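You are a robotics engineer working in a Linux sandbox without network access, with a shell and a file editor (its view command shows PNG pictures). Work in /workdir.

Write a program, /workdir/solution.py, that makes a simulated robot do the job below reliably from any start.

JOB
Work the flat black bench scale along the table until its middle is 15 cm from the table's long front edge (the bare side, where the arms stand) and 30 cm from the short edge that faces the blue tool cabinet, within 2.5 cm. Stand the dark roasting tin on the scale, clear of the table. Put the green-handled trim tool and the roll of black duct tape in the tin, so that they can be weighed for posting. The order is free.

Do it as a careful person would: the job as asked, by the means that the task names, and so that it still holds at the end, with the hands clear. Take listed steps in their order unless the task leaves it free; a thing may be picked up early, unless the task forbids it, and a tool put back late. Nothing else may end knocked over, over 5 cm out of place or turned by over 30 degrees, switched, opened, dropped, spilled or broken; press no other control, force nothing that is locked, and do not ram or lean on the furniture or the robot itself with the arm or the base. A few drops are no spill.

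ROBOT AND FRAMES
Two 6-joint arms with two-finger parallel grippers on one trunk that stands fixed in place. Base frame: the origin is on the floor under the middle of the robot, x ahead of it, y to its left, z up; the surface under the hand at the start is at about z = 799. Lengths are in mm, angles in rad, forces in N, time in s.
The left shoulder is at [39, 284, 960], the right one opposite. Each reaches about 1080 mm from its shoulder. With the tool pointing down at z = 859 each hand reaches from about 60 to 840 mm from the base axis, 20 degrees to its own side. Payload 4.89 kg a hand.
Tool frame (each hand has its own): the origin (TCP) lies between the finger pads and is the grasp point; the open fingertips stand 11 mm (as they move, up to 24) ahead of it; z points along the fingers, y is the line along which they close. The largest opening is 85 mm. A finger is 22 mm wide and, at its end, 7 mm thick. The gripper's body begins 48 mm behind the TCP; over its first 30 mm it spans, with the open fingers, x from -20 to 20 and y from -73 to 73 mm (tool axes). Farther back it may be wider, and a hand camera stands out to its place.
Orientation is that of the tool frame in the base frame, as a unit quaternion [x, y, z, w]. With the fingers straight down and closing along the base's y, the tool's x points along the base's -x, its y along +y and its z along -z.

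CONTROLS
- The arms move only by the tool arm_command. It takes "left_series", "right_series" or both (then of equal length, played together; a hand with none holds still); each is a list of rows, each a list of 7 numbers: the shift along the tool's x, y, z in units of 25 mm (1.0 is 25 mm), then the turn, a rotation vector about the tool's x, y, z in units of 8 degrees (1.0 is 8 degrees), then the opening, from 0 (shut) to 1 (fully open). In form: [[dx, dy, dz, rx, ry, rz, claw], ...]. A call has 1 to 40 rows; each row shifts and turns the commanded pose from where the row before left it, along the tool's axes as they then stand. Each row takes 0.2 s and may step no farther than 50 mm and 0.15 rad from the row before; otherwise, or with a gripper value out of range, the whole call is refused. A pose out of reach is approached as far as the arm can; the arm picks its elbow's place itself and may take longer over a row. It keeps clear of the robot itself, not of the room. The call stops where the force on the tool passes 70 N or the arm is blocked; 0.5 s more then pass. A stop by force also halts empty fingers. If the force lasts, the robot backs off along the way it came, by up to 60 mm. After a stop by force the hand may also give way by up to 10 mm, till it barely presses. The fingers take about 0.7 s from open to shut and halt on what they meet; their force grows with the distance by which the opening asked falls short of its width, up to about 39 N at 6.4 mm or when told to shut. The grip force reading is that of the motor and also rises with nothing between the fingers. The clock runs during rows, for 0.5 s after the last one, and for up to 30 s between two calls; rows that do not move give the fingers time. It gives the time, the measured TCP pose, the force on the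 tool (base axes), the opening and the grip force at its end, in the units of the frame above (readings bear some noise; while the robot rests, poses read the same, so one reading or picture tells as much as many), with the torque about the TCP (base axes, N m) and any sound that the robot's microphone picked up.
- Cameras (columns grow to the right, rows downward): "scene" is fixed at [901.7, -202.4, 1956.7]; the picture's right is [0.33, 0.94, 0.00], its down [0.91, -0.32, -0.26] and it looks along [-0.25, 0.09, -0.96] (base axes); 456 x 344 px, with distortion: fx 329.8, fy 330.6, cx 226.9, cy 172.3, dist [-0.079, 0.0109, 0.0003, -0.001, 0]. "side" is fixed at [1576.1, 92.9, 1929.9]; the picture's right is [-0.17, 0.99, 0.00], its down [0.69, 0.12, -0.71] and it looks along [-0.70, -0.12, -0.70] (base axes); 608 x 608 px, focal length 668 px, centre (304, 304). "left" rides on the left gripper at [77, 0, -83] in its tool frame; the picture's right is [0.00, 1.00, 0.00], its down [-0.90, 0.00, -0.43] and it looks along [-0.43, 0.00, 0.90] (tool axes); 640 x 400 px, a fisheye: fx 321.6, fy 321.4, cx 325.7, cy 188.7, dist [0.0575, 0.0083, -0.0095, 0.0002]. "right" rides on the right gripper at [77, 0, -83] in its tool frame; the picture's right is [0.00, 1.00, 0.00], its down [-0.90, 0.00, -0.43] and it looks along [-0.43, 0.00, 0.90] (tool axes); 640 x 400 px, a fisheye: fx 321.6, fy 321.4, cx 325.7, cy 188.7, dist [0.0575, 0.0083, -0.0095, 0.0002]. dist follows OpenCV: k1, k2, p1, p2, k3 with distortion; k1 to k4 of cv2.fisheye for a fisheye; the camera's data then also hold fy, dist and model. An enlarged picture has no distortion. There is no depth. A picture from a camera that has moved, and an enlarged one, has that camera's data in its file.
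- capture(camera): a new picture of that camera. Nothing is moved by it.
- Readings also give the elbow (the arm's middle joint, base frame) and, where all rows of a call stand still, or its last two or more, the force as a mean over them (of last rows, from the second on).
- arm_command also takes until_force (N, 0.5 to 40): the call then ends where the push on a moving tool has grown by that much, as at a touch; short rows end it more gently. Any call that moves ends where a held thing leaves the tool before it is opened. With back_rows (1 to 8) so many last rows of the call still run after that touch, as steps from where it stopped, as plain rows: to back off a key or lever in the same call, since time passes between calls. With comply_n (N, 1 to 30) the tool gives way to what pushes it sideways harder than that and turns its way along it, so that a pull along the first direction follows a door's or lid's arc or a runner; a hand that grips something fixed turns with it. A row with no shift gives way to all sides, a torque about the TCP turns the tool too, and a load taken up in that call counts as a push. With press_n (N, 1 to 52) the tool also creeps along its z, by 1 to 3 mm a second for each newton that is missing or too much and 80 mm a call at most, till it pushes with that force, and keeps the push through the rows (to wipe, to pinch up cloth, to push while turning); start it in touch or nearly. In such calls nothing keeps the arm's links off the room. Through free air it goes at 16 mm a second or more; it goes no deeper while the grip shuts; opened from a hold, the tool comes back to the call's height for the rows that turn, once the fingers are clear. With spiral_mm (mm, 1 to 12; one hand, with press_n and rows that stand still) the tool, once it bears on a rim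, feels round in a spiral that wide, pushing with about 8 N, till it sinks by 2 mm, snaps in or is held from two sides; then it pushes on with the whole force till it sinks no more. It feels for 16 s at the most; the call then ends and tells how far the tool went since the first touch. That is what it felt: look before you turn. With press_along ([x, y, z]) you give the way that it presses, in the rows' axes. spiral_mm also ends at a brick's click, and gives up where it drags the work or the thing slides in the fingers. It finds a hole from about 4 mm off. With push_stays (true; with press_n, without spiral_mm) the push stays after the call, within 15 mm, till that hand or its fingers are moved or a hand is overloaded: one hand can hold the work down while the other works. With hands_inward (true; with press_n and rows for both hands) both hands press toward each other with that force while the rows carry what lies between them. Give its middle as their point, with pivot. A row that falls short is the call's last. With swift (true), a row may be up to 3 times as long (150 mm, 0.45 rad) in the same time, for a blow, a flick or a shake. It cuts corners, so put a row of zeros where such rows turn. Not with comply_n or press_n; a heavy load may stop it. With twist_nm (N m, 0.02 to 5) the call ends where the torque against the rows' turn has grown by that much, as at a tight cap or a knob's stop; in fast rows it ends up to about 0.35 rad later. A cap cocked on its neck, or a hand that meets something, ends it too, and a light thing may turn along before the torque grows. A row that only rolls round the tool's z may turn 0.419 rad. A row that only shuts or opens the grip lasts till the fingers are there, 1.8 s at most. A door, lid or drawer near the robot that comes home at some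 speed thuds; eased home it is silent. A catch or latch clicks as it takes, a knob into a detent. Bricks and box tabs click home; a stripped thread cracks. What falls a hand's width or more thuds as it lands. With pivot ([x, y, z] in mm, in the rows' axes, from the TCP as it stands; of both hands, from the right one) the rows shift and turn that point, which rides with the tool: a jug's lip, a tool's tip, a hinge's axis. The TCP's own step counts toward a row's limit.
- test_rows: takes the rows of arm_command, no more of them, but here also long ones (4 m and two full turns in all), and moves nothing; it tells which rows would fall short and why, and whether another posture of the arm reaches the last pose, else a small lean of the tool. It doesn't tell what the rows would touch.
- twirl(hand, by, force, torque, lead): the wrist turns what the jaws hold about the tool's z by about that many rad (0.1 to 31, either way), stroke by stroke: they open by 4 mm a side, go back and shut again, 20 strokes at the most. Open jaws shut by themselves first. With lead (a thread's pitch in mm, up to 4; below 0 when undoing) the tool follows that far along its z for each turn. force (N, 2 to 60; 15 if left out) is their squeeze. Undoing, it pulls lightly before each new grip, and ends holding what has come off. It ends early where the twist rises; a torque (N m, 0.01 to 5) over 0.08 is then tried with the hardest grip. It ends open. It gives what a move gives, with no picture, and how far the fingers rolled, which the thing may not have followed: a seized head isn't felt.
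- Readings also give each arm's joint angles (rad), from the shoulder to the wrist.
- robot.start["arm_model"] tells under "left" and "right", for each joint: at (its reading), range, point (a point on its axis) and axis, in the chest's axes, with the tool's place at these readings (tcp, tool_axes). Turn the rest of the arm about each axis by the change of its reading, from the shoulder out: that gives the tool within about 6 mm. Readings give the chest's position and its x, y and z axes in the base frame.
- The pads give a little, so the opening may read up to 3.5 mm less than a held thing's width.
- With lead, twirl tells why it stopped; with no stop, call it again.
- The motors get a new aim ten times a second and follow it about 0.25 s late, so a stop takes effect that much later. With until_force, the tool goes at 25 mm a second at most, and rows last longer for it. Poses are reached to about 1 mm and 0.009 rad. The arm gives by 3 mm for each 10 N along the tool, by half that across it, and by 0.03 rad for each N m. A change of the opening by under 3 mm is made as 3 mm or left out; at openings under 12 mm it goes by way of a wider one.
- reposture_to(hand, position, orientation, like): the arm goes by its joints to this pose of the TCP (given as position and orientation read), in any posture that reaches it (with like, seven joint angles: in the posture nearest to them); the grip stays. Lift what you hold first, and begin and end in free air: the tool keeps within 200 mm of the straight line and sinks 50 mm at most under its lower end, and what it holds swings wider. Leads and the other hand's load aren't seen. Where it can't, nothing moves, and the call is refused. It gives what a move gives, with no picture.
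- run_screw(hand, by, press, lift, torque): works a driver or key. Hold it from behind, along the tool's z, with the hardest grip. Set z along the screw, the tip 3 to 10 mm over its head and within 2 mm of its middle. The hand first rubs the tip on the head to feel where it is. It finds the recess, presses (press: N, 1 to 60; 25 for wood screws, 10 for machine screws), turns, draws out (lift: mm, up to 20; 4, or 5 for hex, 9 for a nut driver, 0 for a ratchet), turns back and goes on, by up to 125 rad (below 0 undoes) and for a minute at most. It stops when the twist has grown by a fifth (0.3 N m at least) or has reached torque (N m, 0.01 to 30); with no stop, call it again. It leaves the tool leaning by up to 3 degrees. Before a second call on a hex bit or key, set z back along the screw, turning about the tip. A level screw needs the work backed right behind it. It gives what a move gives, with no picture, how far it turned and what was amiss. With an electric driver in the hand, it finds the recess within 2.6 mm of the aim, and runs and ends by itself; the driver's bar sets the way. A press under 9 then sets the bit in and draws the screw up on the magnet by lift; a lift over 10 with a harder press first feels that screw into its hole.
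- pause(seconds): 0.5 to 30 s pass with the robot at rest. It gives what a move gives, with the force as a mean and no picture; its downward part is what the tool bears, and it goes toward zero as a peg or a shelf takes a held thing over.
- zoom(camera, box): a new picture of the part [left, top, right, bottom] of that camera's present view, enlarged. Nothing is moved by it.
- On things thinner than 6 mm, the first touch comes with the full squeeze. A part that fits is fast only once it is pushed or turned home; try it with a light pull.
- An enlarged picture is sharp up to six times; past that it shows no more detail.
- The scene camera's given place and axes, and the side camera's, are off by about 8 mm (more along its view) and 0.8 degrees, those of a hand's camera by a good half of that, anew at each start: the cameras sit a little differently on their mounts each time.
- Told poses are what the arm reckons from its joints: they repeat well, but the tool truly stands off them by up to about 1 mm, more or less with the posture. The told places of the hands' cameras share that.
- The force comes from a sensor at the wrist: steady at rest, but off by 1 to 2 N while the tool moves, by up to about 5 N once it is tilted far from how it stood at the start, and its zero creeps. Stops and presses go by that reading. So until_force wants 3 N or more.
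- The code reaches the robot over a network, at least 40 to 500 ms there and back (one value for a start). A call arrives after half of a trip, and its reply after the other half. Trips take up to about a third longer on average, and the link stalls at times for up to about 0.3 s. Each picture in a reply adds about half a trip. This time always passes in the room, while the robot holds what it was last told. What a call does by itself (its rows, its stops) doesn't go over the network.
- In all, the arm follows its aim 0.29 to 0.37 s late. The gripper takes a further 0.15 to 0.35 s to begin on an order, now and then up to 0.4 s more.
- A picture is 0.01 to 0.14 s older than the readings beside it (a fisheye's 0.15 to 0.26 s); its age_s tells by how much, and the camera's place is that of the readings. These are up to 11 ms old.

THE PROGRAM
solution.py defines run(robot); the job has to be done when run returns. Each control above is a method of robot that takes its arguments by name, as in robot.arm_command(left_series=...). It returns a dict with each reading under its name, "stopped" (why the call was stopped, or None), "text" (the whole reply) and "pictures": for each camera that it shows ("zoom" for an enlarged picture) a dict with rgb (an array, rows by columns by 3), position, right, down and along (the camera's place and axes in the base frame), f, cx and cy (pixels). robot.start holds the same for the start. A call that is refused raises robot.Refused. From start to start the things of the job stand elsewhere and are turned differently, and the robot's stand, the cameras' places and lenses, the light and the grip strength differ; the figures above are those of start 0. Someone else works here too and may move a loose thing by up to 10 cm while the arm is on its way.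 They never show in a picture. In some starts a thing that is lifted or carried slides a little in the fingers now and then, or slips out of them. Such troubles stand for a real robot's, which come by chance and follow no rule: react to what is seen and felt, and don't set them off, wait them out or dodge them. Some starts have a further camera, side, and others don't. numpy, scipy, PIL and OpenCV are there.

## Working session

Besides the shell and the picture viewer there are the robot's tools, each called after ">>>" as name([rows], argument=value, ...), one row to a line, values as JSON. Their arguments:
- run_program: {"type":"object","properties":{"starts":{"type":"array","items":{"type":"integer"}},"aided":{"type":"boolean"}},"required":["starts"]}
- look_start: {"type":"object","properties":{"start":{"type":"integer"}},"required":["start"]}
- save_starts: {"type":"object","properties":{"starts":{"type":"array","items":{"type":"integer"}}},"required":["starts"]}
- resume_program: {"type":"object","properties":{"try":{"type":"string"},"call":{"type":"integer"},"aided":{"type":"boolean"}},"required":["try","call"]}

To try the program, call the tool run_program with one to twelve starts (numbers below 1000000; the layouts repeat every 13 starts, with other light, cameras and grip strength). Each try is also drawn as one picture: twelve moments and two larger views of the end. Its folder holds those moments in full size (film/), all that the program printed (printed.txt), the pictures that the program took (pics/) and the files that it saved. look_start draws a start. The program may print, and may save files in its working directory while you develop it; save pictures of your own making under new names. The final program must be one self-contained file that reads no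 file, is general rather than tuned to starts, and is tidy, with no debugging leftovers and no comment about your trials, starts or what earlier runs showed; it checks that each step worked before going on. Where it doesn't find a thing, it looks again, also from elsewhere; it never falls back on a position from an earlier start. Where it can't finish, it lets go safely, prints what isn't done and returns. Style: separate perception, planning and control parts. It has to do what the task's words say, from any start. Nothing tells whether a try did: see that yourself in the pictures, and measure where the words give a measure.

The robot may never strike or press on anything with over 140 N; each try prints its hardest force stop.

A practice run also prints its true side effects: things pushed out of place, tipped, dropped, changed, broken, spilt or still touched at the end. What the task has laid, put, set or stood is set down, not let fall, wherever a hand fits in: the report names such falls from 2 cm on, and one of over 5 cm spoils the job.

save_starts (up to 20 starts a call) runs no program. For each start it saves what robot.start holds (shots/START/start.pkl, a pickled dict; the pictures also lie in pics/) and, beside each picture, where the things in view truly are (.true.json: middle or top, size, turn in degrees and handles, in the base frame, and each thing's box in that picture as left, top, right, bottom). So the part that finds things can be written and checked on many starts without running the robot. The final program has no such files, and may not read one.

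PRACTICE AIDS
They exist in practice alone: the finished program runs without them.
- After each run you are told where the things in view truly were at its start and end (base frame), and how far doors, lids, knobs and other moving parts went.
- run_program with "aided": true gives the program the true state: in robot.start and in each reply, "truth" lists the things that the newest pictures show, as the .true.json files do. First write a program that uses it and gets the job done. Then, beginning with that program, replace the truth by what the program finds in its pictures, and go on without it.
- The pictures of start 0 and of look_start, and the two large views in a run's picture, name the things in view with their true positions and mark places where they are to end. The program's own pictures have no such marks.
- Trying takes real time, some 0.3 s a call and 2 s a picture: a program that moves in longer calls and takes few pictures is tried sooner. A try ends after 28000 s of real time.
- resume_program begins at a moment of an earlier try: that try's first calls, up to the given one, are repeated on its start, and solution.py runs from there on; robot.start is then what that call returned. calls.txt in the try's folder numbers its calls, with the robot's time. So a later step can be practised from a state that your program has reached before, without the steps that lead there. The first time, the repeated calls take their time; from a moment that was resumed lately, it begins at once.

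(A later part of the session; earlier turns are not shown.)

```bash
cd /workdir && cat show.py dev.py && ls runs runs/008_start0 && sed -n 1,200p runs/008_start0/trace.txt | cut -c1-220
```

```text
# show.py RUN call[:shape] ... : draw logged sightings
from dev import *
SH={s.name:s for s in (S.CORNER,S.SCALE,S.TIN,S.TAPE,S.TOOL)}
def load(run):
    return pickle.load(open(glob.glob('/workdir/runs/'+run)[0]+'/rec.pkl','rb'))
def view_of(e):
    v=S.View(e['lens']); v.camera=S.Pose(*e['cam']); v.hidden=np.unpackbits(e['hidden'])[:v.hidden.size].reshape(v.hidden.shape); return v
def overlay(v,shape,pose,im=None,gamma=0.75):
    if im is None:
        im=(255*(bgr(v)/255)**gamma).astype(np.uint8); c,_=cv2.findContours(v.hidden,cv2.RETR_LIST,1); cv2.drawContours(im,c,-1,(255,120,0),1)
    pts,pl,st,_=S.match_edges(shape,v,pose,0.1)
    if len(pts):
        gap=np.abs(((pose.to_world(pts)-v.camera.p)*pl).sum(1)); px,_=v.project(pose.to_world(pts)); tol=np.maximum(1.8,np.linalg.norm(pl,axis=1))
        for p,g,s,t in zip(px,gap,st,tol): cv2.circle(im,tuple(np.round(p*16).astype(int)),20,(0,255,0) if g<t and s>0.3 else (0,0,255),-1,cv2.LINE_AA,4)
    return im
def sheet(ims,cols=3,out='v/a.png'):
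    while len(ims)%cols: ims.append(ims[-1]*0)
    cv2.imwrite(out,np.vstack([np.hstack(ims[i:i+cols]) for i in range(0,len(ims),cols)]))
if __name__=='__main__':
    rec,seen=load(sys.argv[1]); ims=[]
    for a in sys.argv[2:]:
        if '_' in a: rec,seen=load(a); continue
        es=[e for e in seen if e['call']==int(a)]; im=None
        for e in {e['shape']:e for e in es}.values(): im=overlay(view_of(e),SH[e['shape']],S.Pose(*e['pose']),im)
        if im is None: im=list(rec[int(a)][2]['pictures'].values())[0]['rgb'][:,:,::-1].copy()
        cv2.putText(im,a,(5,15),0,0.5,(0,255,255)); ims.append(im)
    sheet(ims)
import glob,pickle,types,sys,numpy as np,cv2,math
def build():
    return ''.join(open(f).read() for f in sorted(glob.glob('/workdir/src/p*.py')))
S=types.ModuleType('S'); sys.modules['S']=S; exec(compile(build(),'built','exec'),S.__dict__)
def view(l,mount=None):
    st=l['state']
    hands=[(h,S.Pose(np.array(st[h+'_position']),S.Rotation.from_quat(st[h+'_orientation']).as_matrix()),st[h+'_width']) for h in S.HANDS]
    return S.View(l['pic'],hands,l['hand'],mount)
def logs():
    for d in sorted(glob.glob('/workdir/runs/007_start*'),key=lambda s:int(s.split('start')[1])):
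        yield int(d.split('start')[1]),pickle.load(open(d+'/log.pkl','rb'))
def bgr(v): return v.rgb[:,:,::-1].clip(0,255).astype(np.uint8).copy()
runs:
002_start0
003_start0
004_start0
005_start0
006_start0
007_start0
007_start1
007_start10
007_start11
007_start12
007_start15
007_start3
007_start4
007_start5
007_start6
007_start7
007_start8
008_start0

runs/008_start0:
calls.txt
film
film.png
pics
printed.txt
rec.pkl
solution.py
trace.txt
   2.7 #1 R 10  [399.5, -660.1, 1149.7] y0 l0 F [0.0, -0.5, 0.0] T [0.06, 0.02, 0.0] w 85.0 
   4.7 #2 L 6  [349.6, 329.9, 1149.6] y-0 l0 F [0.6, 0.0, 0.0] T [0.02, 0.09, 0.0] w 85.0 
   5.8 #4 capture left
   9.4 #5 L 9  [699.3, 250.3, 1080.3] y0 l0 F [0.3, 0.7, -0.3] T [-0.1, 0.05, 0.0] w 85.0 
  10.5 #7 capture left
  15.2 #8 L 14  [760.3, 200.4, 1019.1] y-90 l17 F [1.3, 0.5, 0.6] T [-0.09, 0.19, 0.06] w 85.0 
  16.3 #10 capture left
  22.4 #11 L 26  [760.6, 249.2, 1020.0] y80 l17 F [-1.0, 0.0, -0.8] T [-0.05, -0.15, 0.05] w 85.0 
  23.6 #13 capture left
  27.1 #14 L 13  [398.8, 559.1, 1151.3] y0 l0 F [0.8, -0.2, 0.0] T [0.05, 0.11, -0.01] w 85.0 
  29.2 #15 R 6  [328.5, -400.8, 1149.5] y-0 l0 F [0.3, -0.4, 0.2] T [0.05, 0.04, 0.01] w 85.0 
  30.4 #17 capture right
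  33.3 #18 R 9  [720.0, -417.4, 1080.0] y0 l0 F [0.0, -0.4, 0.3] T [0.04, 0.01, 0.01] w 85.0 
  34.4 #20 capture right
  38.3 #21 R 14  [760.5, -379.7, 1020.1] y90 l17 F [0.1, -1.2, 0.4] T [0.17, 0.04, 0.02] w 85.0 
  39.4 #23 capture right
  45.5 #24 R 26  [760.6, -440.1, 1020.7] y-79 l17 F [-0.1, 1.2, 0.7] T [-0.21, -0.04, 0.0] w 85.0 
  46.7 #26 capture right
  46.7     mount left [ 0.8 -1.2 -6.2] [ 0.3  -0.09  0.44] 800.9
  46.7     mount right [3.5 1.2 0.1] [-0.05  0.54 -0.01] 796.7
  46.7     mount left [ 0.8 -1.1 -4.7] [ 0.37 -0.08  0.44] 799.2
  46.7     mount right [ 3.4  1.  -1.4] [-0.14  0.56 -0.  ] 798.5
  46.7     search300 table's corner (280.9 -599.6 796.0 y0.6 t0.7) fit 1.00 seen 1.00 
  46.7     search420 scale (464.6 -153.7 812.5 y24.9 t0.7) fit 0.99 seen 0.85 TRUE [463.0, -154.0, 806.0] y-65.0 t0 z[797.0, 815.0]
  46.7     search420 tape (841.8 -449.3 849.6 y0.0 t0.8) fit 1.00 seen 1.00 TRUE [843.0, -449.0, 824.0] y-90.0 t0 z[800.0, 849.0]
  46.7     search420 tin (362.7 302.1 844.5 y4.1 t0.2) fit 0.92 seen 1.00 TRUE [362.0, 302.0, 822.0] y-86.0 t0 z[797.0, 847.0]
  46.7     search420 trim tool (684.0 215.9 812.7 y31.2 t0.3) fit 0.97 seen 1.00 TRUE [736.0, 248.0, 813.0] y-90.0 t2 z[794.0, 832.0]
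  57.0 #27 R 13  [443.9, -151.8, 1084.9] y-0 l0 F [-0.3, -0.7, 0.2] T [0.1, -0.04, 0.0] w 85.0 
  58.1 #29 capture right
  58.1     search30 scale (463.5 -154.7 812.2 y24.9 t0.1) fit 0.90 seen 1.00 TRUE [463.0, -154.0, 806.0] y-65.0 t0 z[797.0, 815.0]
  58.1 #30 test every row is in reach
  60.7 #31 R 6  [580.2, -99.4, 906.1] y25 l0 F [-0.4, 0.3, 0.5] T [-0.06, -0.07, 0.01] w 85.0 
  61.8 #33 capture right
  61.8     confirm d0.6 scale (463.9 -155.2 812.8 y25.4 t0.2) fit 0.74 seen 0.32 TRUE [463.0, -154.0, 806.0] y-65.0 t0 z[797.0, 815.0]
  63.0 #34 R 1  [580.6, -101.3, 906.2] y25 l0 F [-0.6, -0.1, 0.2] T [-0.01, -0.08, 0.0] w 85.0 
  67.6 #35 R 10 uf4.0 [580.8, -101.0, 812.5] y25 l0 F [-0.4, 0.1, 0.2] T [-0.01, -0.06, 0.01] w 85.0 
  68.7 #37 capture right
  68.7     confirm d0.4 scale (463.8 -154.8 813.4 y25.0 t0.3) fit 0.94 seen 0.27 TRUE [463.0, -154.0, 806.0] y-65.0 t0 z[797.0, 815.0]
  70.6 #38 R 8 uf11.0 [569.8, -109.8, 813.1] y25 l0 F [-0.6, -0.3, 0.4] T [0.04, -0.08, 0.01] w 85.0 stopped in row 3 (right hand): the force on the tool changed
  72.3 #39 R 5  [575.7, -104.7, 905.3] y25 l0 F [-0.4, 0.3, -0.1] T [-0.06, -0.06, -0.01] w 85.0 
  74.3 #40 R 6  [437.1, -157.3, 1085.3] y-0 l0 F [-0.3, -0.2, 0.6] T [0.03, -0.05, 0.0] w 85.0 
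  75.4 #42 capture right
  75.4     search30 scale (455.5 -159.8 812.0 y24.9 t0.2) fit 0.92 seen 1.00 TRUE [455.0, -159.0, 806.0] y-65.0 t0 z[797.0, 815.0]
  75.4 #43 test every row is in reach
  78.0 #44 R 6  [572.0, -105.2, 905.6] y25 l0 F [-0.6, -0.5, 0.9] T [0.07, -0.1, 0.02] w 85.0 
  79.1 #46 capture right
  79.1     confirm d0.3 scale (455.7 -160.0 812.6 y25.2 t0.2) fit 0.80 seen 0.32 TRUE [455.0, -159.0, 806.0] y-65.0 t0 z[797.0, 815.0]
  80.3 #47 R 1  [573.2, -105.5, 905.7] y25 l0 F [-0.4, 0.2, 0.6] T [-0.04, -0.05, 0.0] w 85.0 
  84.7 #48 R 10 uf4.0 [571.8, -105.8, 812.9] y25 l0 F [-0.2, -0.2, 1.0] T [0.03, -0.03, 0.01] w 85.0 
  85.9 #50 capture right
  85.9     confirm d0.5 scale (455.7 -159.6 813.1 y24.8 t0.3) fit 0.97 seen 0.27 TRUE [455.0, -159.0, 806.0] y-65.0 t0 z[797.0, 815.0]
  89.5 #51 R 7 uf11.0 [520.0, -146.6, 813.4] y25 l0 F [2.5, 2.0, 0.9] T [-0.02, 0.0, -0.06] w 85.0 
  91.3 #52 R 5  [525.6, -142.3, 905.7] y25 l0 F [-0.3, -0.2, 0.3] T [0.02, -0.03, -0.01] w 85.0 
  93.2 #53 R 6  [387.9, -195.8, 1084.2] y-0 l0 F [-0.2, -0.2, 0.5] T [0.02, -0.02, 0.0] w 85.0 
  94.4 #55 capture right
  94.4     search30 scale (407.2 -189.3 812.1 y24.7 t0.3) fit 0.97 seen 1.00 TRUE [406.0, -189.0, 806.0] y-65.0 t0 z[797.0, 815.0]
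  94.4 #56 test every row is in reach
  98.9 #57 R 16  [363.6, -94.7, 906.3] y115 l0 F [-0.6, 0.2, 0.4] T [-0.04, -0.09, 0.02] w 85.0 
 100.1 #59 capture right
 100.1     confirm d0.8 scale (406.9 -190.1 813.5 y24.8 t0.3) fit 0.97 seen 0.51 TRUE [406.0, -189.0, 806.0] y-65.0 t0 z[797.0, 815.0]
 101.3 #60 R 1  [363.3, -95.7, 906.2] y115 l0 F [-0.6, -0.4, 0.9] T [0.05, -0.07, 0.02] w 85.0 
 105.8 #61 R 10 uf4.0 [363.9, -95.4, 811.9] y114 l0 F [-0.4, 0.1, 1.1] T [-0.02, -0.05, 0.02] w 85.0 
 107.0 #63 capture right
 107.0     confirm d1.5 scale (405.6 -191.0 813.9 y24.7 t0.3) fit 0.86 seen 0.38 TRUE [406.0, -189.0, 806.0] y-65.0 t0 z[797.0, 815.0]
 108.7 #64 R 12 uf11.0 [365.4, -106.4, 811.7] y115 l0 F [-0.5, -0.1, 0.4] T [0.02, -0.07, 0.01] w 85.0 stopped in row 3 (right hand): the force on the tool changed
 110.4 #65 R 5  [363.7, -98.1, 905.8] y115 l0 F [-0.4, -0.2, 0.7] T [0.03, -0.05, 0.0] w 85.0 
 114.4 #66 R 16  [385.0, -191.4, 1084.4] y0 l1 F [-0.5, 0.0, 0.2] T [0.01, -0.08, 0.01] w 85.0 
 115.5 #68 capture right
 115.5     search30 scale (409.3 -196.4 812.0 y24.6 t0.2) fit 0.99 seen 1.00 TRUE [409.0, -196.0, 806.0] y-65.0 t0 z[797.0, 815.0]
 115.5 #69 test every row is in reach
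 120.1 #70 R 16  [366.7, -100.9, 906.2] y114 l0 F [-0.1, -0.2, 0.9] T [0.02, 0.0, 0.01] w 85.0 
 121.2 #72 capture right
 121.2     confirm d0.6 scale (408.9 -196.8 813.5 y24.6 t0.3) fit 0.97 seen 0.51 TRUE [409.0, -196.0, 806.0] y-65.0 t0 z[797.0, 815.0]
 122.4 #73 R 1  [365.4, -102.3, 905.4] y115 l0 F [-0.5, 0.1, 0.6] T [-0.02, -0.06, 0.01] w 85.0 
 126.9 #74 R 10 uf4.0 [365.3, -101.9, 812.4] y115 l0 F [-0.4, -0.5, 0.8] T [0.06, -0.05, 0.02] w 85.0 
 128.0 #76 capture right
 128.0     confirm d1.8 scale (407.2 -197.2 813.0 y24.9 t0.2) fit 0.82 seen 0.39 TRUE [409.0, -196.0, 806.0] y-65.0 t0 z[797.0, 815.0]
 130.9 #77 R 12 uf11.0 [372.4, -137.1, 812.7] y115 l0 F [-0.1, -0.5, 0.6] T [0.07, -0.02, 0.02] w 85.0 stopped in row 5 (right hand): the force on the tool changed
 132.6 #78 R 5  [370.8, -129.1, 906.1] y115 l0 F [-0.2, 0.3, 0.4] T [-0.05, -0.02, 0.0] w 85.0 
 136.6 #79 R 16  [391.7, -223.6, 1084.4] y-0 l0 F [-0.2, 0.6, 0.5] T [-0.08, -0.01, 0.0] w 85.0 
 137.7 #81 capture right
 137.7     search30 scale (420.2 -226.4 811.9 y24.7 t0.3) fit 1.00 seen 1.00 TRUE [419.0, -226.0, 806.0] y-65.0 t0 z[797.0, 815.0]
 137.7 #82 test every row is in reach
 142.2 #83 R 16  [375.6, -131.9, 905.6] y115 l0 F [-0.3, 0.0, 1.0] T [-0.01, -0.05, 0.01] w 85.0 
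 143.4 #85 capture right
 143.4     confirm d0.9 scale (419.9 -227.3 813.3 y24.7 t0.3) fit 1.00 seen 0.51 TRUE [419.0, -226.0, 806.0] y-65.0 t0 z[797.0, 815.0]
 144.6 #86 R 1  [376.6, -132.3, 905.8] y115 l0 F [-0.4, 0.4, 0.8] T [-0.06, -0.05, 0.02] w 85.0 
 149.0 #87 R 10 uf4.0 [376.7, -133.4, 813.1] y115 l0 F [-0.2, -0.3, 0.8] T [0.04, -0.02, 0.02] w 85.0 
 150.3 #89 capture right
 150.3     confirm d1.6 scale (418.6 -228.2 813.9 y24.6 t0.4) fit 0.91 seen 0.39 TRUE [419.0, -226.0, 806.0] y-65.0 t0 z[797.0, 815.0]
 152.4 #90 R 8 uf11.0 [380.1, -150.9, 813.9] y115 l0 F [-0.7, -0.4, 0.3] T [0.05, -0.1, 0.02] w 85.0 stopped in row 3 (right hand): the force on the tool changed
 154.2 #91 R 5  [378.2, -142.3, 905.1] y115 l0 F [-0.3, 0.1, 0.3] T [-0.03, -0.05, 0.01] w 85.0 
 158.1 #92 R 16  [399.4, -236.6, 1083.4] y-0 l0 F [-0.2, 0.3, 0.3] T [-0.04, -0.01, 0.0] w 85.0 
 159.2 #94 capture right
 159.2     search30 scale (425.5 -242.3 811.9 y24.8 t0.3) fit 1.00 seen 1.00 TRUE [425.0, -242.0, 806.0] y-65.0 t0 z[797.0, 815.0]
 159.2 #95 test every row is in reach
 163.8 #96 R 16  [380.7, -148.0, 905.4] y114 l1 F [-0.7, 0.3, 0.6] T [-0.03, -0.09, 0.02] w 85.0 
 164.9 #98 capture right
 164.9     confirm d0.9 scale (425.1 -243.1 813.3 y24.8 t0.3) fit 1.00 seen 0.51 TRUE [425.0, -242.0, 806.0] y-65.0 t0 z[797.0, 815.0]
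 166.1 #99 R 1  [381.8, -148.5, 905.3] y115 l0 F [-0.2, 0.7, 0.7] T [-0.11, -0.03, 0.01] w 85.0 
 170.5 #100 R 10 uf4.0 [381.2, -149.2, 812.5] y115 l0 F [-0.7, 0.2, 0.6] T [-0.03, -0.1, 0.03] w 85.0 
 171.7 #102 capture right
 171.7     confirm d1.4 scale (423.9 -243.7 813.8 y24.8 t0.3) fit 0.88 seen 0.38 TRUE [425.0, -242.0, 806.0] y-65.0 t0 z[797.0, 815.0]
 173.5 #103 R 6 uf11.0 [383.4, -161.8, 813.2] y115 l0 F [-0.4, 0.0, 1.1] T [0.01, -0.06, 0.02] w 85.0 stopped in row 3 (right hand): the force on the tool changed
 175.2 #104 R 5  [382.0, -154.2, 905.9] y115 l0 F [-0.6, 0.3, 0.5] T [-0.05, -0.08, 0.01] w 85.0 
 179.2 #105 R 16  [403.5, -246.9, 1083.6] y0 l0 F [-0.4, -0.2, 0.5] T [0.02, -0.05, 0.0] w 85.0 
 180.3 #107 capture right
 180.3     search30 scale (429.3 -253.7 812.1 y25.0 t0.3) fit 1.00 seen 1.00 TRUE [428.0, -253.0, 806.0] y-65.0 t0 z[797.0, 815.0]
 180.3 #108 test every row is in reach
 184.9 #109 R 16  [385.1, -159.4, 905.3] y115 l1 F [-0.1, -0.4, 0.9] T [0.04, -0.02, 0.0] w 85.0 
 186.0 #111 capture right
 186.0     confirm d0.8 scale (428.9 -254.4 813.3 y24.9 t0.3) fit 1.00 seen 0.51 TRUE [428.0, -253.0, 806.0] y-65.0 t0 z[797.0, 815.0]
 187.2 #112 R 1  [385.6, -160.1, 905.6] y115 l0 F [-0.3, 0.0, 0.9] T [-0.01, -0.03, 0.02] w 85.0 
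 191.7 #113 R 10 uf4.0 [384.1, -160.6, 813.1] y115 l0 F [-0.6, 0.2, 1.0] T [-0.03, -0.07, 0.04] w 85.0 
 192.8 #115 capture right
 192.8     confirm d1.4 scale (427.8 -255.2 813.9 y24.9 t0.3) fit 0.93 seen 0.40 TRUE [428.0, -253.0, 806.0] y-65.0 t0 z[797.0, 815.0]
 195.6 #116 R 5 uf11.0 [394.4, -204.3, 813.4] y115 l0 F [-2.0, 4.1, 2.3] T [-0.11, -0.05, 0.02] w 85.0 
 197.4 #117 R 5  [392.7, -197.9, 905.5] y115 l0 F [-0.4, 0.6, 0.6] T [-0.09, -0.05, 0.01] w 85.0 
 201.3 #118 R 16  [414.2, -289.6, 1083.6] y0 l0 F [-0.7, 0.2, 0.4] T [-0.04, -0.11, -0.01] w 85.0 
 202.4 #120 capture right
 202.4     search30 scale (442.1 -288.3 812.0 y24.9 t0.3) fit 0.97 seen 1.00 TRUE [441.0, -288.0, 806.0] y-65.0 t0 z[797.0, 815.0]
 205.4 #121 R 9  [401.6, -660.1, 1149.6] y0 l0 F [0.1, 1.3, 0.1] T [-0.2, 0.04, 0.01] w 85.0 
 207.6 #122 L 6  [331.7, 302.5, 1145.9] y-0 l0 F [0.2, 0.2, 0.0] T [-0.02, 0.02, -0.02] w 85.0 
 208.8 #124 capture left
 208.8     search30 tin (362.9 301.9 844.5 y4.0 t0.3) fit 0.93 seen 1.00 TRUE [362.0, 302.0, 822.0] y-86.0 t0 z[797.0, 847.0]
 208.8 #125 test left hand would fall short: row 4, 5, 6, 7, 8 (row 4: the arm would meet the robot's body; short by 8.0 mm and 0.052 rad; no clear
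 208.8 #126 test every row is in reach
 211.1 #127 L 1  [332.0, 302.6, 1145.9] y-0 l0 F [0.5, 0.1, 0.0] T [-0.01, 0.08, 0.0] w 46.5 
 214.9 #128 L 15  [477.8, 309.0, 905.9] y94 l17 F [1.1, 2.4, 0.2] T [-0.31, 0.16, 0.1] w 46.5 
 216.0 #130 capture left
 216.0     confirm d1.2 tin (361.8 302.5 845.0 y-175.9 t0.4) fit 0.58 seen 0.52 TRUE [362.0, 302.0, 822.0] y-86.0 t0 z[797.0, 847.0]
 217.2 #131 L 1  [476.8, 310.8, 905.1] y94 l17 F [0.4, 1.9, 0.3] T [-0.24, 0.06, 0.08] w 46.5 
 221.2 #132 L 8 uf4.0 [453.1, 309.5, 831.1] y94 l17 F [-0.6, 2.1, 0.5] T [-0.27, -0.07, 0.09] w 46.5 
 222.4 #134 capture left
 222.4     confirm d0.3 tin (361.5 302.5 844.3 y-176.0 t0.2) fit 0.63 seen 0.25 TRUE [362.0, 302.0, 822.0] y-86.0 t0 z[797.0, 847.0]
 224.4 #135 L 1  [452.3, 309.4, 830.5] y94 l17 F [-1.0, 1.6, 0.6] T [-0.3, 0.09, 0.09] w 10.5 
 228.7 #136 L 18  [503.6, 90.9, 876.4] y115 l23 F [-0.1, 2.1, -6.0] T [-0.03, -0.52, 0.09] w 11.2 
 231.1 #137 R 8  [408.9, -338.1, 1165.5] y-0 l0 F [-0.4, -0.2, 0.5] T [0.03, -0.07, 0.01] w 85.0 
 232.2 #139 capture right
 232.2     held tin (422.4 52.1 902.1 y-156.3 t9.7) fit 0.76 seen 0.49 TRUE [423.0, 53.0, 866.0] y-65.0 t0 z[841.0, 891.0]
 232.2         moved in hand [-1.9  0.6 16.1] [  1.7 -11.7  -1. ]
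 232.2     search30 scale (441.7 -288.0 811.6 y25.0 t0.4) fit 0.97 seen 1.00 TRUE [441.0, -288.0, 806.0] y-65.0 t0 z[797.0, 815.0]
 232.2 PRINT Looking again: the scale is no longer at its place.
 235.5 #140 L 9  [501.0, 281.7, 891.5] y115 l13 F [0.1, 1.2, -6.3] T [0.08, -0.46, 0.02] w 11.2 
 239.1 #141 L 8 uf8.0 [500.9, 282.3, 830.2] y115 l15 F [0.0, 1.9, -6.0] T [-0.18, -0.39, 0.1] w 10.5 stopped in row 8 (left hand): the force on the tool changed 
 240.6 #142 L 1  [501.0, 282.4, 830.5] y115 l15 F [-0.1, 2.4, -0.2] T [-0.32, 0.01, 0.08] w 46.5 
 243.0 #143 L 8  [520.4, 289.2, 905.9] y115 l15 F [-0.2, 1.6, -0.2] T [-0.21, 0.0, 0.03] w 46.5 
 247.4 #144 L 18  [399.4, 559.7, 1150.1] y-0 l0 F [0.6, -0.7, -0.3] T [0.12, 0.07, -0.02] w 46.5 
 248.7 #145 R 3  [418.4, -288.4, 1083.6] y-0 l0 F [-0.3, -0.1, 0.5] T [0.01, -0.05, 0.01] w 85.0 
 249.8 #147 capture right
 249.8     search30 scale (441.9 -288.4 812.0 y24.9 t0.3) fit 0.97 seen 1.00 TRUE [441.0, -288.0, 806.0] y-65.0 t0 z[797.0, 815.0]
 252.8 #148 R 9  [402.5, -659.5, 1151.5] y0 l0 F [-0.2, 0.8, 0.8] T [-0.11, -0.01, 0.0] w 85.0 
 255.2 #149 L 8  [385.8, 242.4, 1142.7] y0 l0 F [0.4, 0.4, -0.6] T [-0.06, 0.06, 0.0] w 46.5 
 256.3 #151 capture left
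 256.3     search30 tin (421.4 243.2 844.6 y25.2 t0.1) fit 0.98 seen 0.93 TRUE [421.0, 243.0, 822.0] y-65.0 t0 z[797.0, 847.0]
 256.3 #152 test left hand would fall short: row 14 (row 14: the arm would meet the other arm; short by 5.0 mm and 0.0 rad; no clear posture reache
 256.3 #153 test every row is in reach
 261.4 #154 L 18  [525.4, 291.1, 905.6] y115 l17 F [0.2, 1.9, 0.6] T [-0.24, 0.01, 0.08] w 46.5 
 262.5 #156 capture left
 262.5     confirm d0.8 tin (420.7 242.8 845.6 y-154.7 t0.5) fit 0.77 seen 0.51 TRUE [421.0, 243.0, 822.0] y-65.0 t0 z[797.0, 847.0]
 263.7 #157 L 1  [524.7, 291.8, 905.8] y115 l17 F [-0.8, 1.8, 0.6] T [-0.23, -0.13, 0.09] w 46.5 
 267.6 #158 L 8 uf4.0 [503.8, 282.0, 831.1] y115 l17 F [-0.4, 2.0, 0.4] T [-0.25, -0.06, 0.08] w 46.5 
 268.7 #160 capture left
 268.7     confirm d0.0 tin (420.7 242.8 844.3 y-154.8 t0.2) fit 0.65 seen 0.25 TRUE [421.0, 243.0, 822.0] y-65.0 t0 z[797.0, 847.0]
 270.4 #161 L 1  [503.5, 281.9, 830.8] y115 l17 F [-1.8, 1.1, -0.3] T [-0.27, 0.07, 0.09] w 10.5 
 273.5 #162 L 11  [502.6, 90.9, 875.7] y115 l22 F [-0.5, 2.9, -6.3] T [-0.16, -0.47, 0.12] w 10.5 
 275.8 #163 R 8  [408.4, -337.6, 1164.8] y-0 l0 F [-0.5, -0.1, 0.8] T [0.0, -0.09, 0.02] w 85.0 
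 276.9 #165 capture right
 276.9     held tin (420.5 52.2 904.2 y-155.2 t7.3) fit 0.77 seen 0.45 TRUE [422.0, 54.0, 866.0] y-65.0 t0 z[840.0, 891.0]
 276.9         moved in hand [-1.9  0.9 18.5] [-0.5 -9.4  0.1]
 276.9     search30 scale (441.8 -288.3 811.3 y24.9 t0.3) fit 0.98 seen 1.00 TRUE [441.0, -288.0, 806.0] y-65.0 t0 z[797.0, 815.0]
 276.9 PRINT Looking again: the scale is no longer at its place.
 280.2 #166 L 9  [502.0, 281.4, 887.0] y115 l16 F [-1.0, 1.3, -6.3] T [0.04, -0.61, 0.06] w 10.5 
 283.6 #167 L 8 uf8.0 [503.1, 281.2, 831.6] y115 l17 F [-0.2, 1.7, -5.0] T [0.04, -0.33, 0.07] w 10.5 stopped in row 8 (left hand): the force on the tool changed 
 285.2 #168 L 1  [502.8, 281.2, 831.4] y115 l16 F [0.0, 1.8, 0.0] T [-0.23, 0.0, 0.05] w 46.5 
 287.5 #169 L 8  [520.9, 290.3, 906.3] y115 l16 F [-0.1, 1.5, -0.2] T [-0.21, -0.01, 0.05] w 46.5 
 291.8 #170 L 18  [399.2, 559.1, 1150.1] y0 l0 F [0.3, -0.1, -0.7] T [0.01, 0.03, -0.01] w 46.5 
 293.2 #171 R 3  [418.5, -288.5, 1083.6] y-0 l0 F [-0.4, 0.2, 1.2] T [-0.04, -0.08, 0.02] w 85.0 
 294.3 #173 capture right
 294.3     search30 scale (441.9 -288.4 812.0 y24.9 t0.3) fit 0.97 seen 1.00 TRUE [441.0, -288.0, 806.0] y-65.0 t0 z[797.0, 815.0]
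 297.2 #174 R 9  [401.2, -660.7, 1150.5] y-0 l0 F [-0.3, 0.3, 0.9] T [-0.04, -0.04, 0.0] w 85.0 
 299.6 #175 L 8  [386.6, 241.4, 1153.6] y-0 l0 F [0.7, -0.4, -0.8] T [0.04, 0.1, -0.01] w 46.5 
 300.7 #177 capture left
 300.7     search30 tin (423.4 245.3 844.9 y24.6 t0.2) fit 0.97 seen 0.95 TRUE [423.0, 245.0, 822.0] y-65.0 t0 z[797.0, 847.0]
 300.7 #178 test every row is in reach
 304.3 #179 L 12  [318.9, 196.7, 905.6] y-65 l17 F [0.8, -0.9, -0.8] T [0.13, 0.05, 0.08] w 46.5 
 305.5 #181 capture left
 305.5     confirm d0.4 tin (423.0 245.2 845.7 y24.7 t0.4) fit 0.89 seen 0.51 TRUE [423.0, 245.0, 822.0] y-65.0 t0 z[797.0, 847.0]
 306.6 #182 L 1  [319.1, 196.6, 905.9] y-65 l17 F [0.4, -1.2, -0.5] T [0.17, 0.02, 0.08] w 46.5 
 310.7 #183 L 8 uf4.0 [339.2, 207.2, 830.5] y-66 l17 F [0.4, -1.1, -0.6] T [0.14, 0.0, 0.07] w 46.5 
 311.8 #185 capture left
 311.8     confirm d0.2 tin (423.2 245.3 844.6 y24.7 t0.3) fit 0.68 seen 0.25 TRUE [423.0, 245.0, 822.0] y-65.0 t0 z[797.0, 847.0]
 313.9 #186 L 1  [339.1, 207.2, 830.3] y-66 l17 F [-0.5, -0.7, -1.5] T [-0.12, -0.35, 0.04] w 10.5 
 316.8 #187 L 11  [336.5, 13.7, 874.4] y-65 l23 F [1.1, -1.2, -7.3] T [-0.04, 0.54, 0.12] w 10.1 
 319.2 #188 R 8  [406.5, -337.3, 1166.0] y-0 l0 F [-0.1, 0.0, 0.2] T [0.0, -0.03, 0.01] w 85.0 
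 320.3 #190 capture right
 320.3     held tin (428.4 60.1 891.3 y28.6 t11.6) fit 0.88 seen 0.56 TRUE [418.0, 51.0, 866.0] y-65.0 t1 z[840.0, 892.0]
 320.3         moved in hand [10.6  3.3  5.2] [3.3 9.1 3. ]
 320.3     search30 scale (441.6 -288.4 811.7 y24.9 t0.4) fit 0.97 seen 1.00 TRUE [441.0, -288.0, 806.0] y-65.0 t0 z[797.0, 815.0]
 320.3 PRINT Looking again: the scale is no longer at its place.
```

View /workdir/start0/pics/000_side.png

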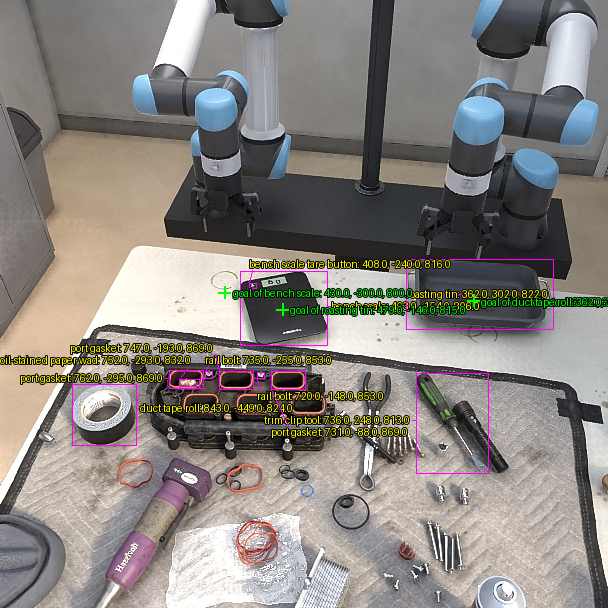

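```bash
cd /workdir && python3 show.py 008_start0 139 165 190 130 134 185
```

```text
(no output)
```

View /workdir/v/a.png

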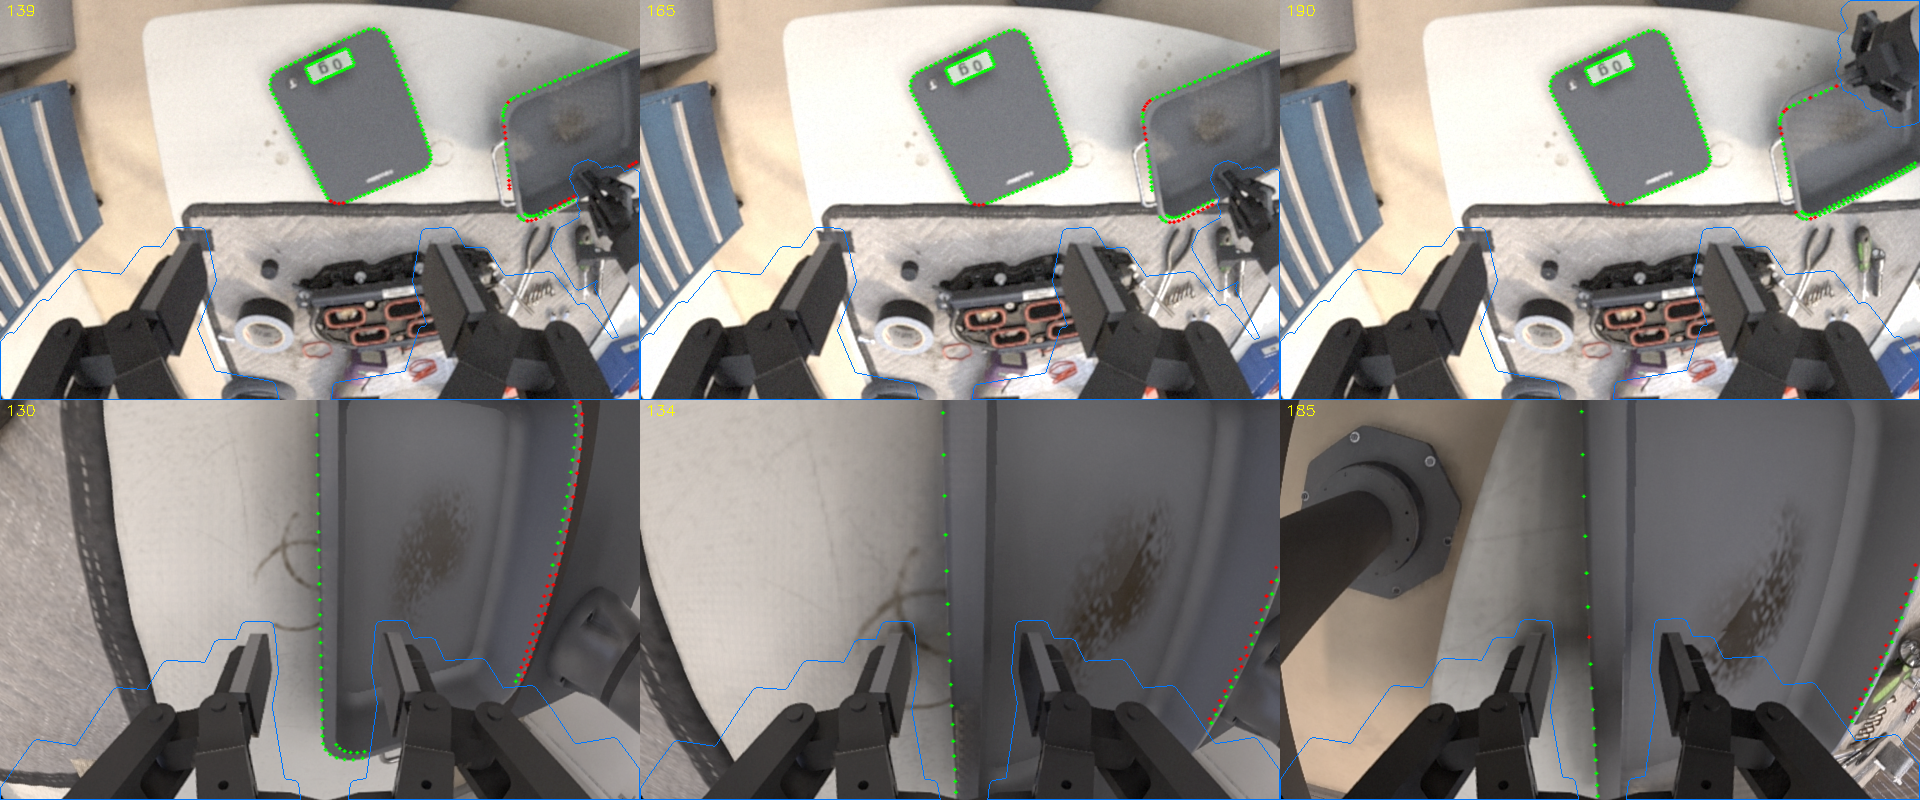

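```bash
cd /workdir && sed -n 200,330p runs/008_start0/trace.txt | cut -c1-200 | grep -v "capture\|confirm\| test "
```

```text
 320.3 PRINT Looking again: the scale is no longer at its place.
 323.6 #191 L 9  [331.3, 195.3, 854.8] y-64 l35 F [1.3, -2.5, -7.8] T [0.09, 0.49, 0.26] w 10.1 
 325.8 #192 L 7 uf8.0 [331.1, 196.3, 828.7] y-65 l35 F [1.2, -2.5, -6.1] T [0.21, 0.55, 0.27] w 10.8 stopped in row 5 (left hand): the force on the tool changed 
 327.3 #193 L 1  [332.0, 195.8, 829.2] y-64 l35 F [1.5, -3.4, 0.6] T [0.28, -0.07, 0.23] w 46.9 
 330.1 #194 L 10  [282.5, 177.8, 905.4] y-64 l35 F [1.4, -1.7, -2.2] T [0.26, -0.05, 0.19] w 46.5 
 333.8 #195 L 15  [401.0, 560.6, 1148.5] y-0 l0 F [0.4, 0.2, -0.1] T [-0.03, 0.05, 0.0] w 46.5 
 335.2 #196 R 3  [418.5, -288.0, 1084.5] y-0 l0 F [-0.7, -0.1, 0.5] T [0.01, -0.12, 0.02] w 85.0 
 336.3     search30 scale (441.9 -288.5 811.9 y24.9 t0.2) fit 0.97 seen 1.00 TRUE [441.0, -288.0, 806.0] y-65.0 t0 z[797.0, 815.0]
 339.3 #199 R 9  [400.9, -660.4, 1149.4] y-0 l0 F [-0.3, 0.1, 0.1] T [-0.02, -0.05, 0.01] w 85.0 
 341.8 #200 L 8  [388.1, 241.1, 1167.0] y0 l0 F [1.0, 0.8, 0.1] T [-0.11, 0.15, -0.01] w 46.5 
 342.9     search30 tin (408.9 229.8 858.8 y26.5 t1.7) fit 0.79 seen 0.97 TRUE [414.0, 236.0, 822.0] y-64.0 t0 z[797.0, 847.0]
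 348.1 #205 L 18  [508.2, 279.1, 906.1] y116 l17 F [0.2, 1.6, 0.5] T [-0.2, 0.03, 0.07] w 46.5 
 349.1 PRINT Looking again: the tin is no longer where it was seen.
 353.7 #208 L 18  [398.7, 559.5, 1149.3] y0 l0 F [0.1, 0.6, -0.5] T [-0.08, 0.0, -0.01] w 46.5 
 356.4 #209 R 9  [417.4, -288.2, 1083.8] y0 l0 F [-0.6, 0.2, 0.7] T [-0.04, -0.11, 0.01] w 85.0 
 357.6     search30 scale (441.8 -288.4 812.2 y24.9 t0.3) fit 0.97 seen 1.00 TRUE [441.0, -288.0, 806.0] y-65.0 t0 z[797.0, 815.0]
 360.6 #212 R 9  [398.8, -660.8, 1151.2] y-0 l0 F [-0.9, -0.2, 0.7] T [0.02, -0.12, 0.0] w 85.0 
 362.9 #213 L 8  [376.8, 230.0, 1158.0] y-0 l1 F [0.6, 0.8, 0.2] T [-0.12, 0.11, -0.01] w 46.5 
 364.1     search30 tin (414.7 233.7 852.8 y26.5 t3.3) fit 0.86 seen 0.95 TRUE [414.0, 236.0, 822.0] y-64.0 t0 z[797.0, 847.0]
 367.8 #217 L 12  [313.8, 183.1, 906.3] y-63 l17 F [0.8, -0.7, -0.8] T [0.1, 0.05, 0.07] w 46.5 
 370.1 #220 L 1  [312.5, 182.2, 905.2] y-63 l17 F [1.4, -1.0, -0.6] T [0.14, 0.15, 0.08] w 46.5 
 373.6 #221 L 7 uf4.0 [329.4, 191.5, 839.3] y-63 l17 F [0.5, -1.8, -0.8] T [0.25, 0.02, 0.11] w 46.5 
 376.7 #224 L 1  [329.3, 191.6, 839.9] y-64 l17 F [1.5, -1.6, 2.8] T [0.13, 0.05, 0.07] w 10.8 
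 379.6 #225 L 10  [336.9, 13.4, 872.0] y-65 l26 F [1.2, -1.3, -7.0] T [-0.06, 0.54, 0.13] w 10.8 
 381.9 #226 R 8  [407.1, -337.4, 1165.5] y-0 l0 F [-0.4, -0.2, 0.3] T [0.03, -0.08, 0.01] w 85.0 
 383.1     held tin (426.7 60.1 892.8 y24.7 t17.9) fit 0.83 seen 0.59 TRUE [419.0, 54.0, 852.0] y-65.0 t2 z[823.0, 880.0]
 383.1         moved in hand [9.4 4.6 6.8] [ 0.4 15.9 -0.3]
 383.1     search30 scale (441.8 -288.4 811.5 y24.9 t0.3) fit 0.97 seen 1.00 TRUE [441.0, -288.0, 806.0] y-65.0 t0 z[797.0, 815.0]
 383.1 PRINT Looking again: the scale is no longer at its place.
 386.3 #229 L 9  [339.2, 200.9, 841.2] y-65 l44 F [1.8, -2.0, -8.1] T [0.0, 0.46, 0.29] w 10.8 
 387.6 #230 L 7 uf8.0 [338.3, 200.4, 834.7] y-65 l44 F [2.6, -2.7, -6.0] T [0.08, 0.32, 0.41] w 10.8 stopped in row 2 (left hand): the force on the tool changed 
 389.4 #231 L 1  [338.1, 200.4, 834.7] y-65 l44 F [1.6, -2.3, -2.1] T [0.3, -0.08, 0.32] w 46.5 
 392.1 #232 L 10  [275.8, 172.8, 906.2] y-65 l44 F [2.0, -2.9, -2.3] T [0.39, -0.08, 0.39] w 46.5 
 396.1 #233 L 16  [400.6, 559.7, 1148.8] y-0 l0 F [0.4, -0.1, -0.9] T [0.01, 0.05, -0.01] w 46.5 
 397.4 #234 R 3  [418.1, -288.3, 1083.6] y-0 l0 F [-0.7, 0.0, 0.6] T [0.01, -0.12, 0.03] w 85.0 
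 398.5     search30 scale (441.9 -288.5 812.0 y24.9 t0.3) fit 0.97 seen 1.00 TRUE [441.0, -288.0, 806.0] y-65.0 t0 z[797.0, 815.0]
 401.5 #237 R 9  [402.4, -660.1, 1150.1] y0 l0 F [-0.5, 0.4, 0.5] T [-0.06, -0.07, 0.02] w 85.0 
 403.8 #238 L 8  [387.2, 241.9, 1187.2] y0 l0 F [0.5, 0.2, -0.2] T [-0.06, 0.09, 0.0] w 46.5 
 404.9     search30 tin (409.3 249.6 868.0 y24.8 t1.7) fit 0.71 seen 1.00 TRUE [423.0, 243.0, 822.0] y-65.0 t0 z[797.0, 847.0]
 404.9     search190 tin (423.1 243.2 844.3 y25.1 t0.1) fit 0.96 seen 1.00 TRUE [423.0, 243.0, 822.0] y-65.0 t0 z[797.0, 847.0]
 410.2 #243 L 18  [527.4, 292.1, 906.0] y115 l17 F [0.0, 1.7, -0.2] T [-0.22, 0.04, 0.08] w 46.5 
 412.5 #246 L 1  [526.1, 291.5, 905.0] y115 l17 F [-0.1, 1.1, 0.0] T [-0.13, 0.01, 0.05] w 46.5 
 416.4 #247 L 8 uf4.0 [506.3, 282.6, 831.3] y115 l17 F [-0.4, 1.6, 0.3] T [-0.19, -0.05, 0.07] w 46.5 
 419.9 #250 L 1  [505.9, 282.1, 830.8] y115 l17 F [0.2, 1.5, -0.4] T [-0.24, 0.12, 0.11] w 10.5 
 422.9 #251 L 11  [503.4, 91.1, 877.1] y115 l23 F [-0.9, 3.5, -2.3] T [-0.46, -0.06, 0.02] w 11.2 
 425.2 #252 R 8  [407.4, -338.3, 1165.9] y-0 l0 F [-1.3, 0.4, 0.3] T [-0.06, -0.2, 0.02] w 85.0 
 426.3     held tin (414.0 57.3 875.3 y-156.6 t11.5) fit 0.77 seen 0.54 TRUE [415.0, 54.0, 831.0] y-65.0 t7 z[795.0, 868.0]
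 426.3         moved in hand [  3.1  -6.9 -12. ] [ 4.8  8.4 -1.7]
 426.3     search30 scale (441.5 -288.5 811.3 y24.9 t0.3) fit 0.98 seen 1.00 TRUE [441.0, -288.0, 806.0] y-65.0 t0 z[797.0, 815.0]
 426.3 PRINT Looking again: the scale is no longer at its place.
 429.5 #255 L 9  [505.6, 276.4, 873.7] y117 l34 F [0.0, 2.6, -1.9] T [-0.45, 0.12, 0.48] w 11.2 
 431.2 #256 L 6 uf8.0 [506.1, 276.4, 860.7] y116 l34 F [0.6, 3.1, -2.2] T [-0.34, -0.01, 0.26] w 11.2 stopped in row 3 (left hand): the force on the tool changed 
 432.8 #257 L 1  [505.4, 276.2, 859.8] y116 l34 F [0.0, 3.0, 0.1] T [-0.33, 0.02, 0.21] w 46.5 
 434.8 #258 L 6  [534.7, 285.5, 905.7] y116 l34 F [-0.4, 3.8, -0.5] T [-0.44, 0.01, 0.27] w 46.5 
 439.7 #259 L 21  [399.4, 558.9, 1151.2] y-0 l0 F [0.8, 0.1, -1.0] T [0.01, 0.11, -0.01] w 46.5 
 441.1 #260 R 3  [418.4, -288.8, 1083.8] y-0 l0 F [-0.7, 0.0, 0.2] T [0.01, -0.12, 0.03] w 85.0 
 442.2     search30 scale (441.7 -288.5 811.9 y24.9 t0.3) fit 0.97 seen 1.00 TRUE [441.0, -288.0, 806.0] y-65.0 t0 z[797.0, 815.0]
 445.1 #263 R 9  [401.3, -660.1, 1150.3] y0 l0 F [-0.8, 0.9, 0.3] T [-0.12, -0.12, 0.02] w 85.0 
 447.5 #264 L 8  [386.0, 241.6, 1179.0] y0 l0 F [0.3, 0.1, -0.7] T [-0.02, 0.05, 0.0] w 46.5 
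 448.6     search30 tin (418.3 219.6 868.7 y28.4 t1.5) fit 0.74 seen 0.93 TRUE [416.0, 223.0, 822.0] y-62.0 t0 z[797.0, 847.0]
 453.6 #269 L 18  [512.9, 269.0, 904.9] y118 l18 F [0.1, 1.7, 0.5] T [-0.21, 0.01, 0.07] w 46.5 
 454.7 PRINT Looking again: the tin is no longer where it was seen.
 459.3 #272 L 18  [399.1, 559.1, 1150.2] y-0 l0 F [0.4, -0.2, -0.5] T [0.05, 0.04, 0.0] w 46.5 
 462.7 #273 R 9  [419.5, -289.0, 1083.1] y-0 l0 F [-1.2, 0.2, 0.4] T [-0.02, -0.19, 0.02] w 85.0 
 463.9     search30 scale (441.9 -288.4 812.0 y24.9 t0.3) fit 0.97 seen 1.00 TRUE [441.0, -288.0, 806.0] y-65.0 t0 z[797.0, 815.0]
 467.8 #276 R 9  [400.7, -658.8, 1149.9] y0 l0 F [-0.6, 0.0, 0.5] T [0.0, -0.08, 0.01] w 85.0 
 467.8 PRINT Not done: the tin on the scale; the trim tool in the tin; the tape in the tin.
```

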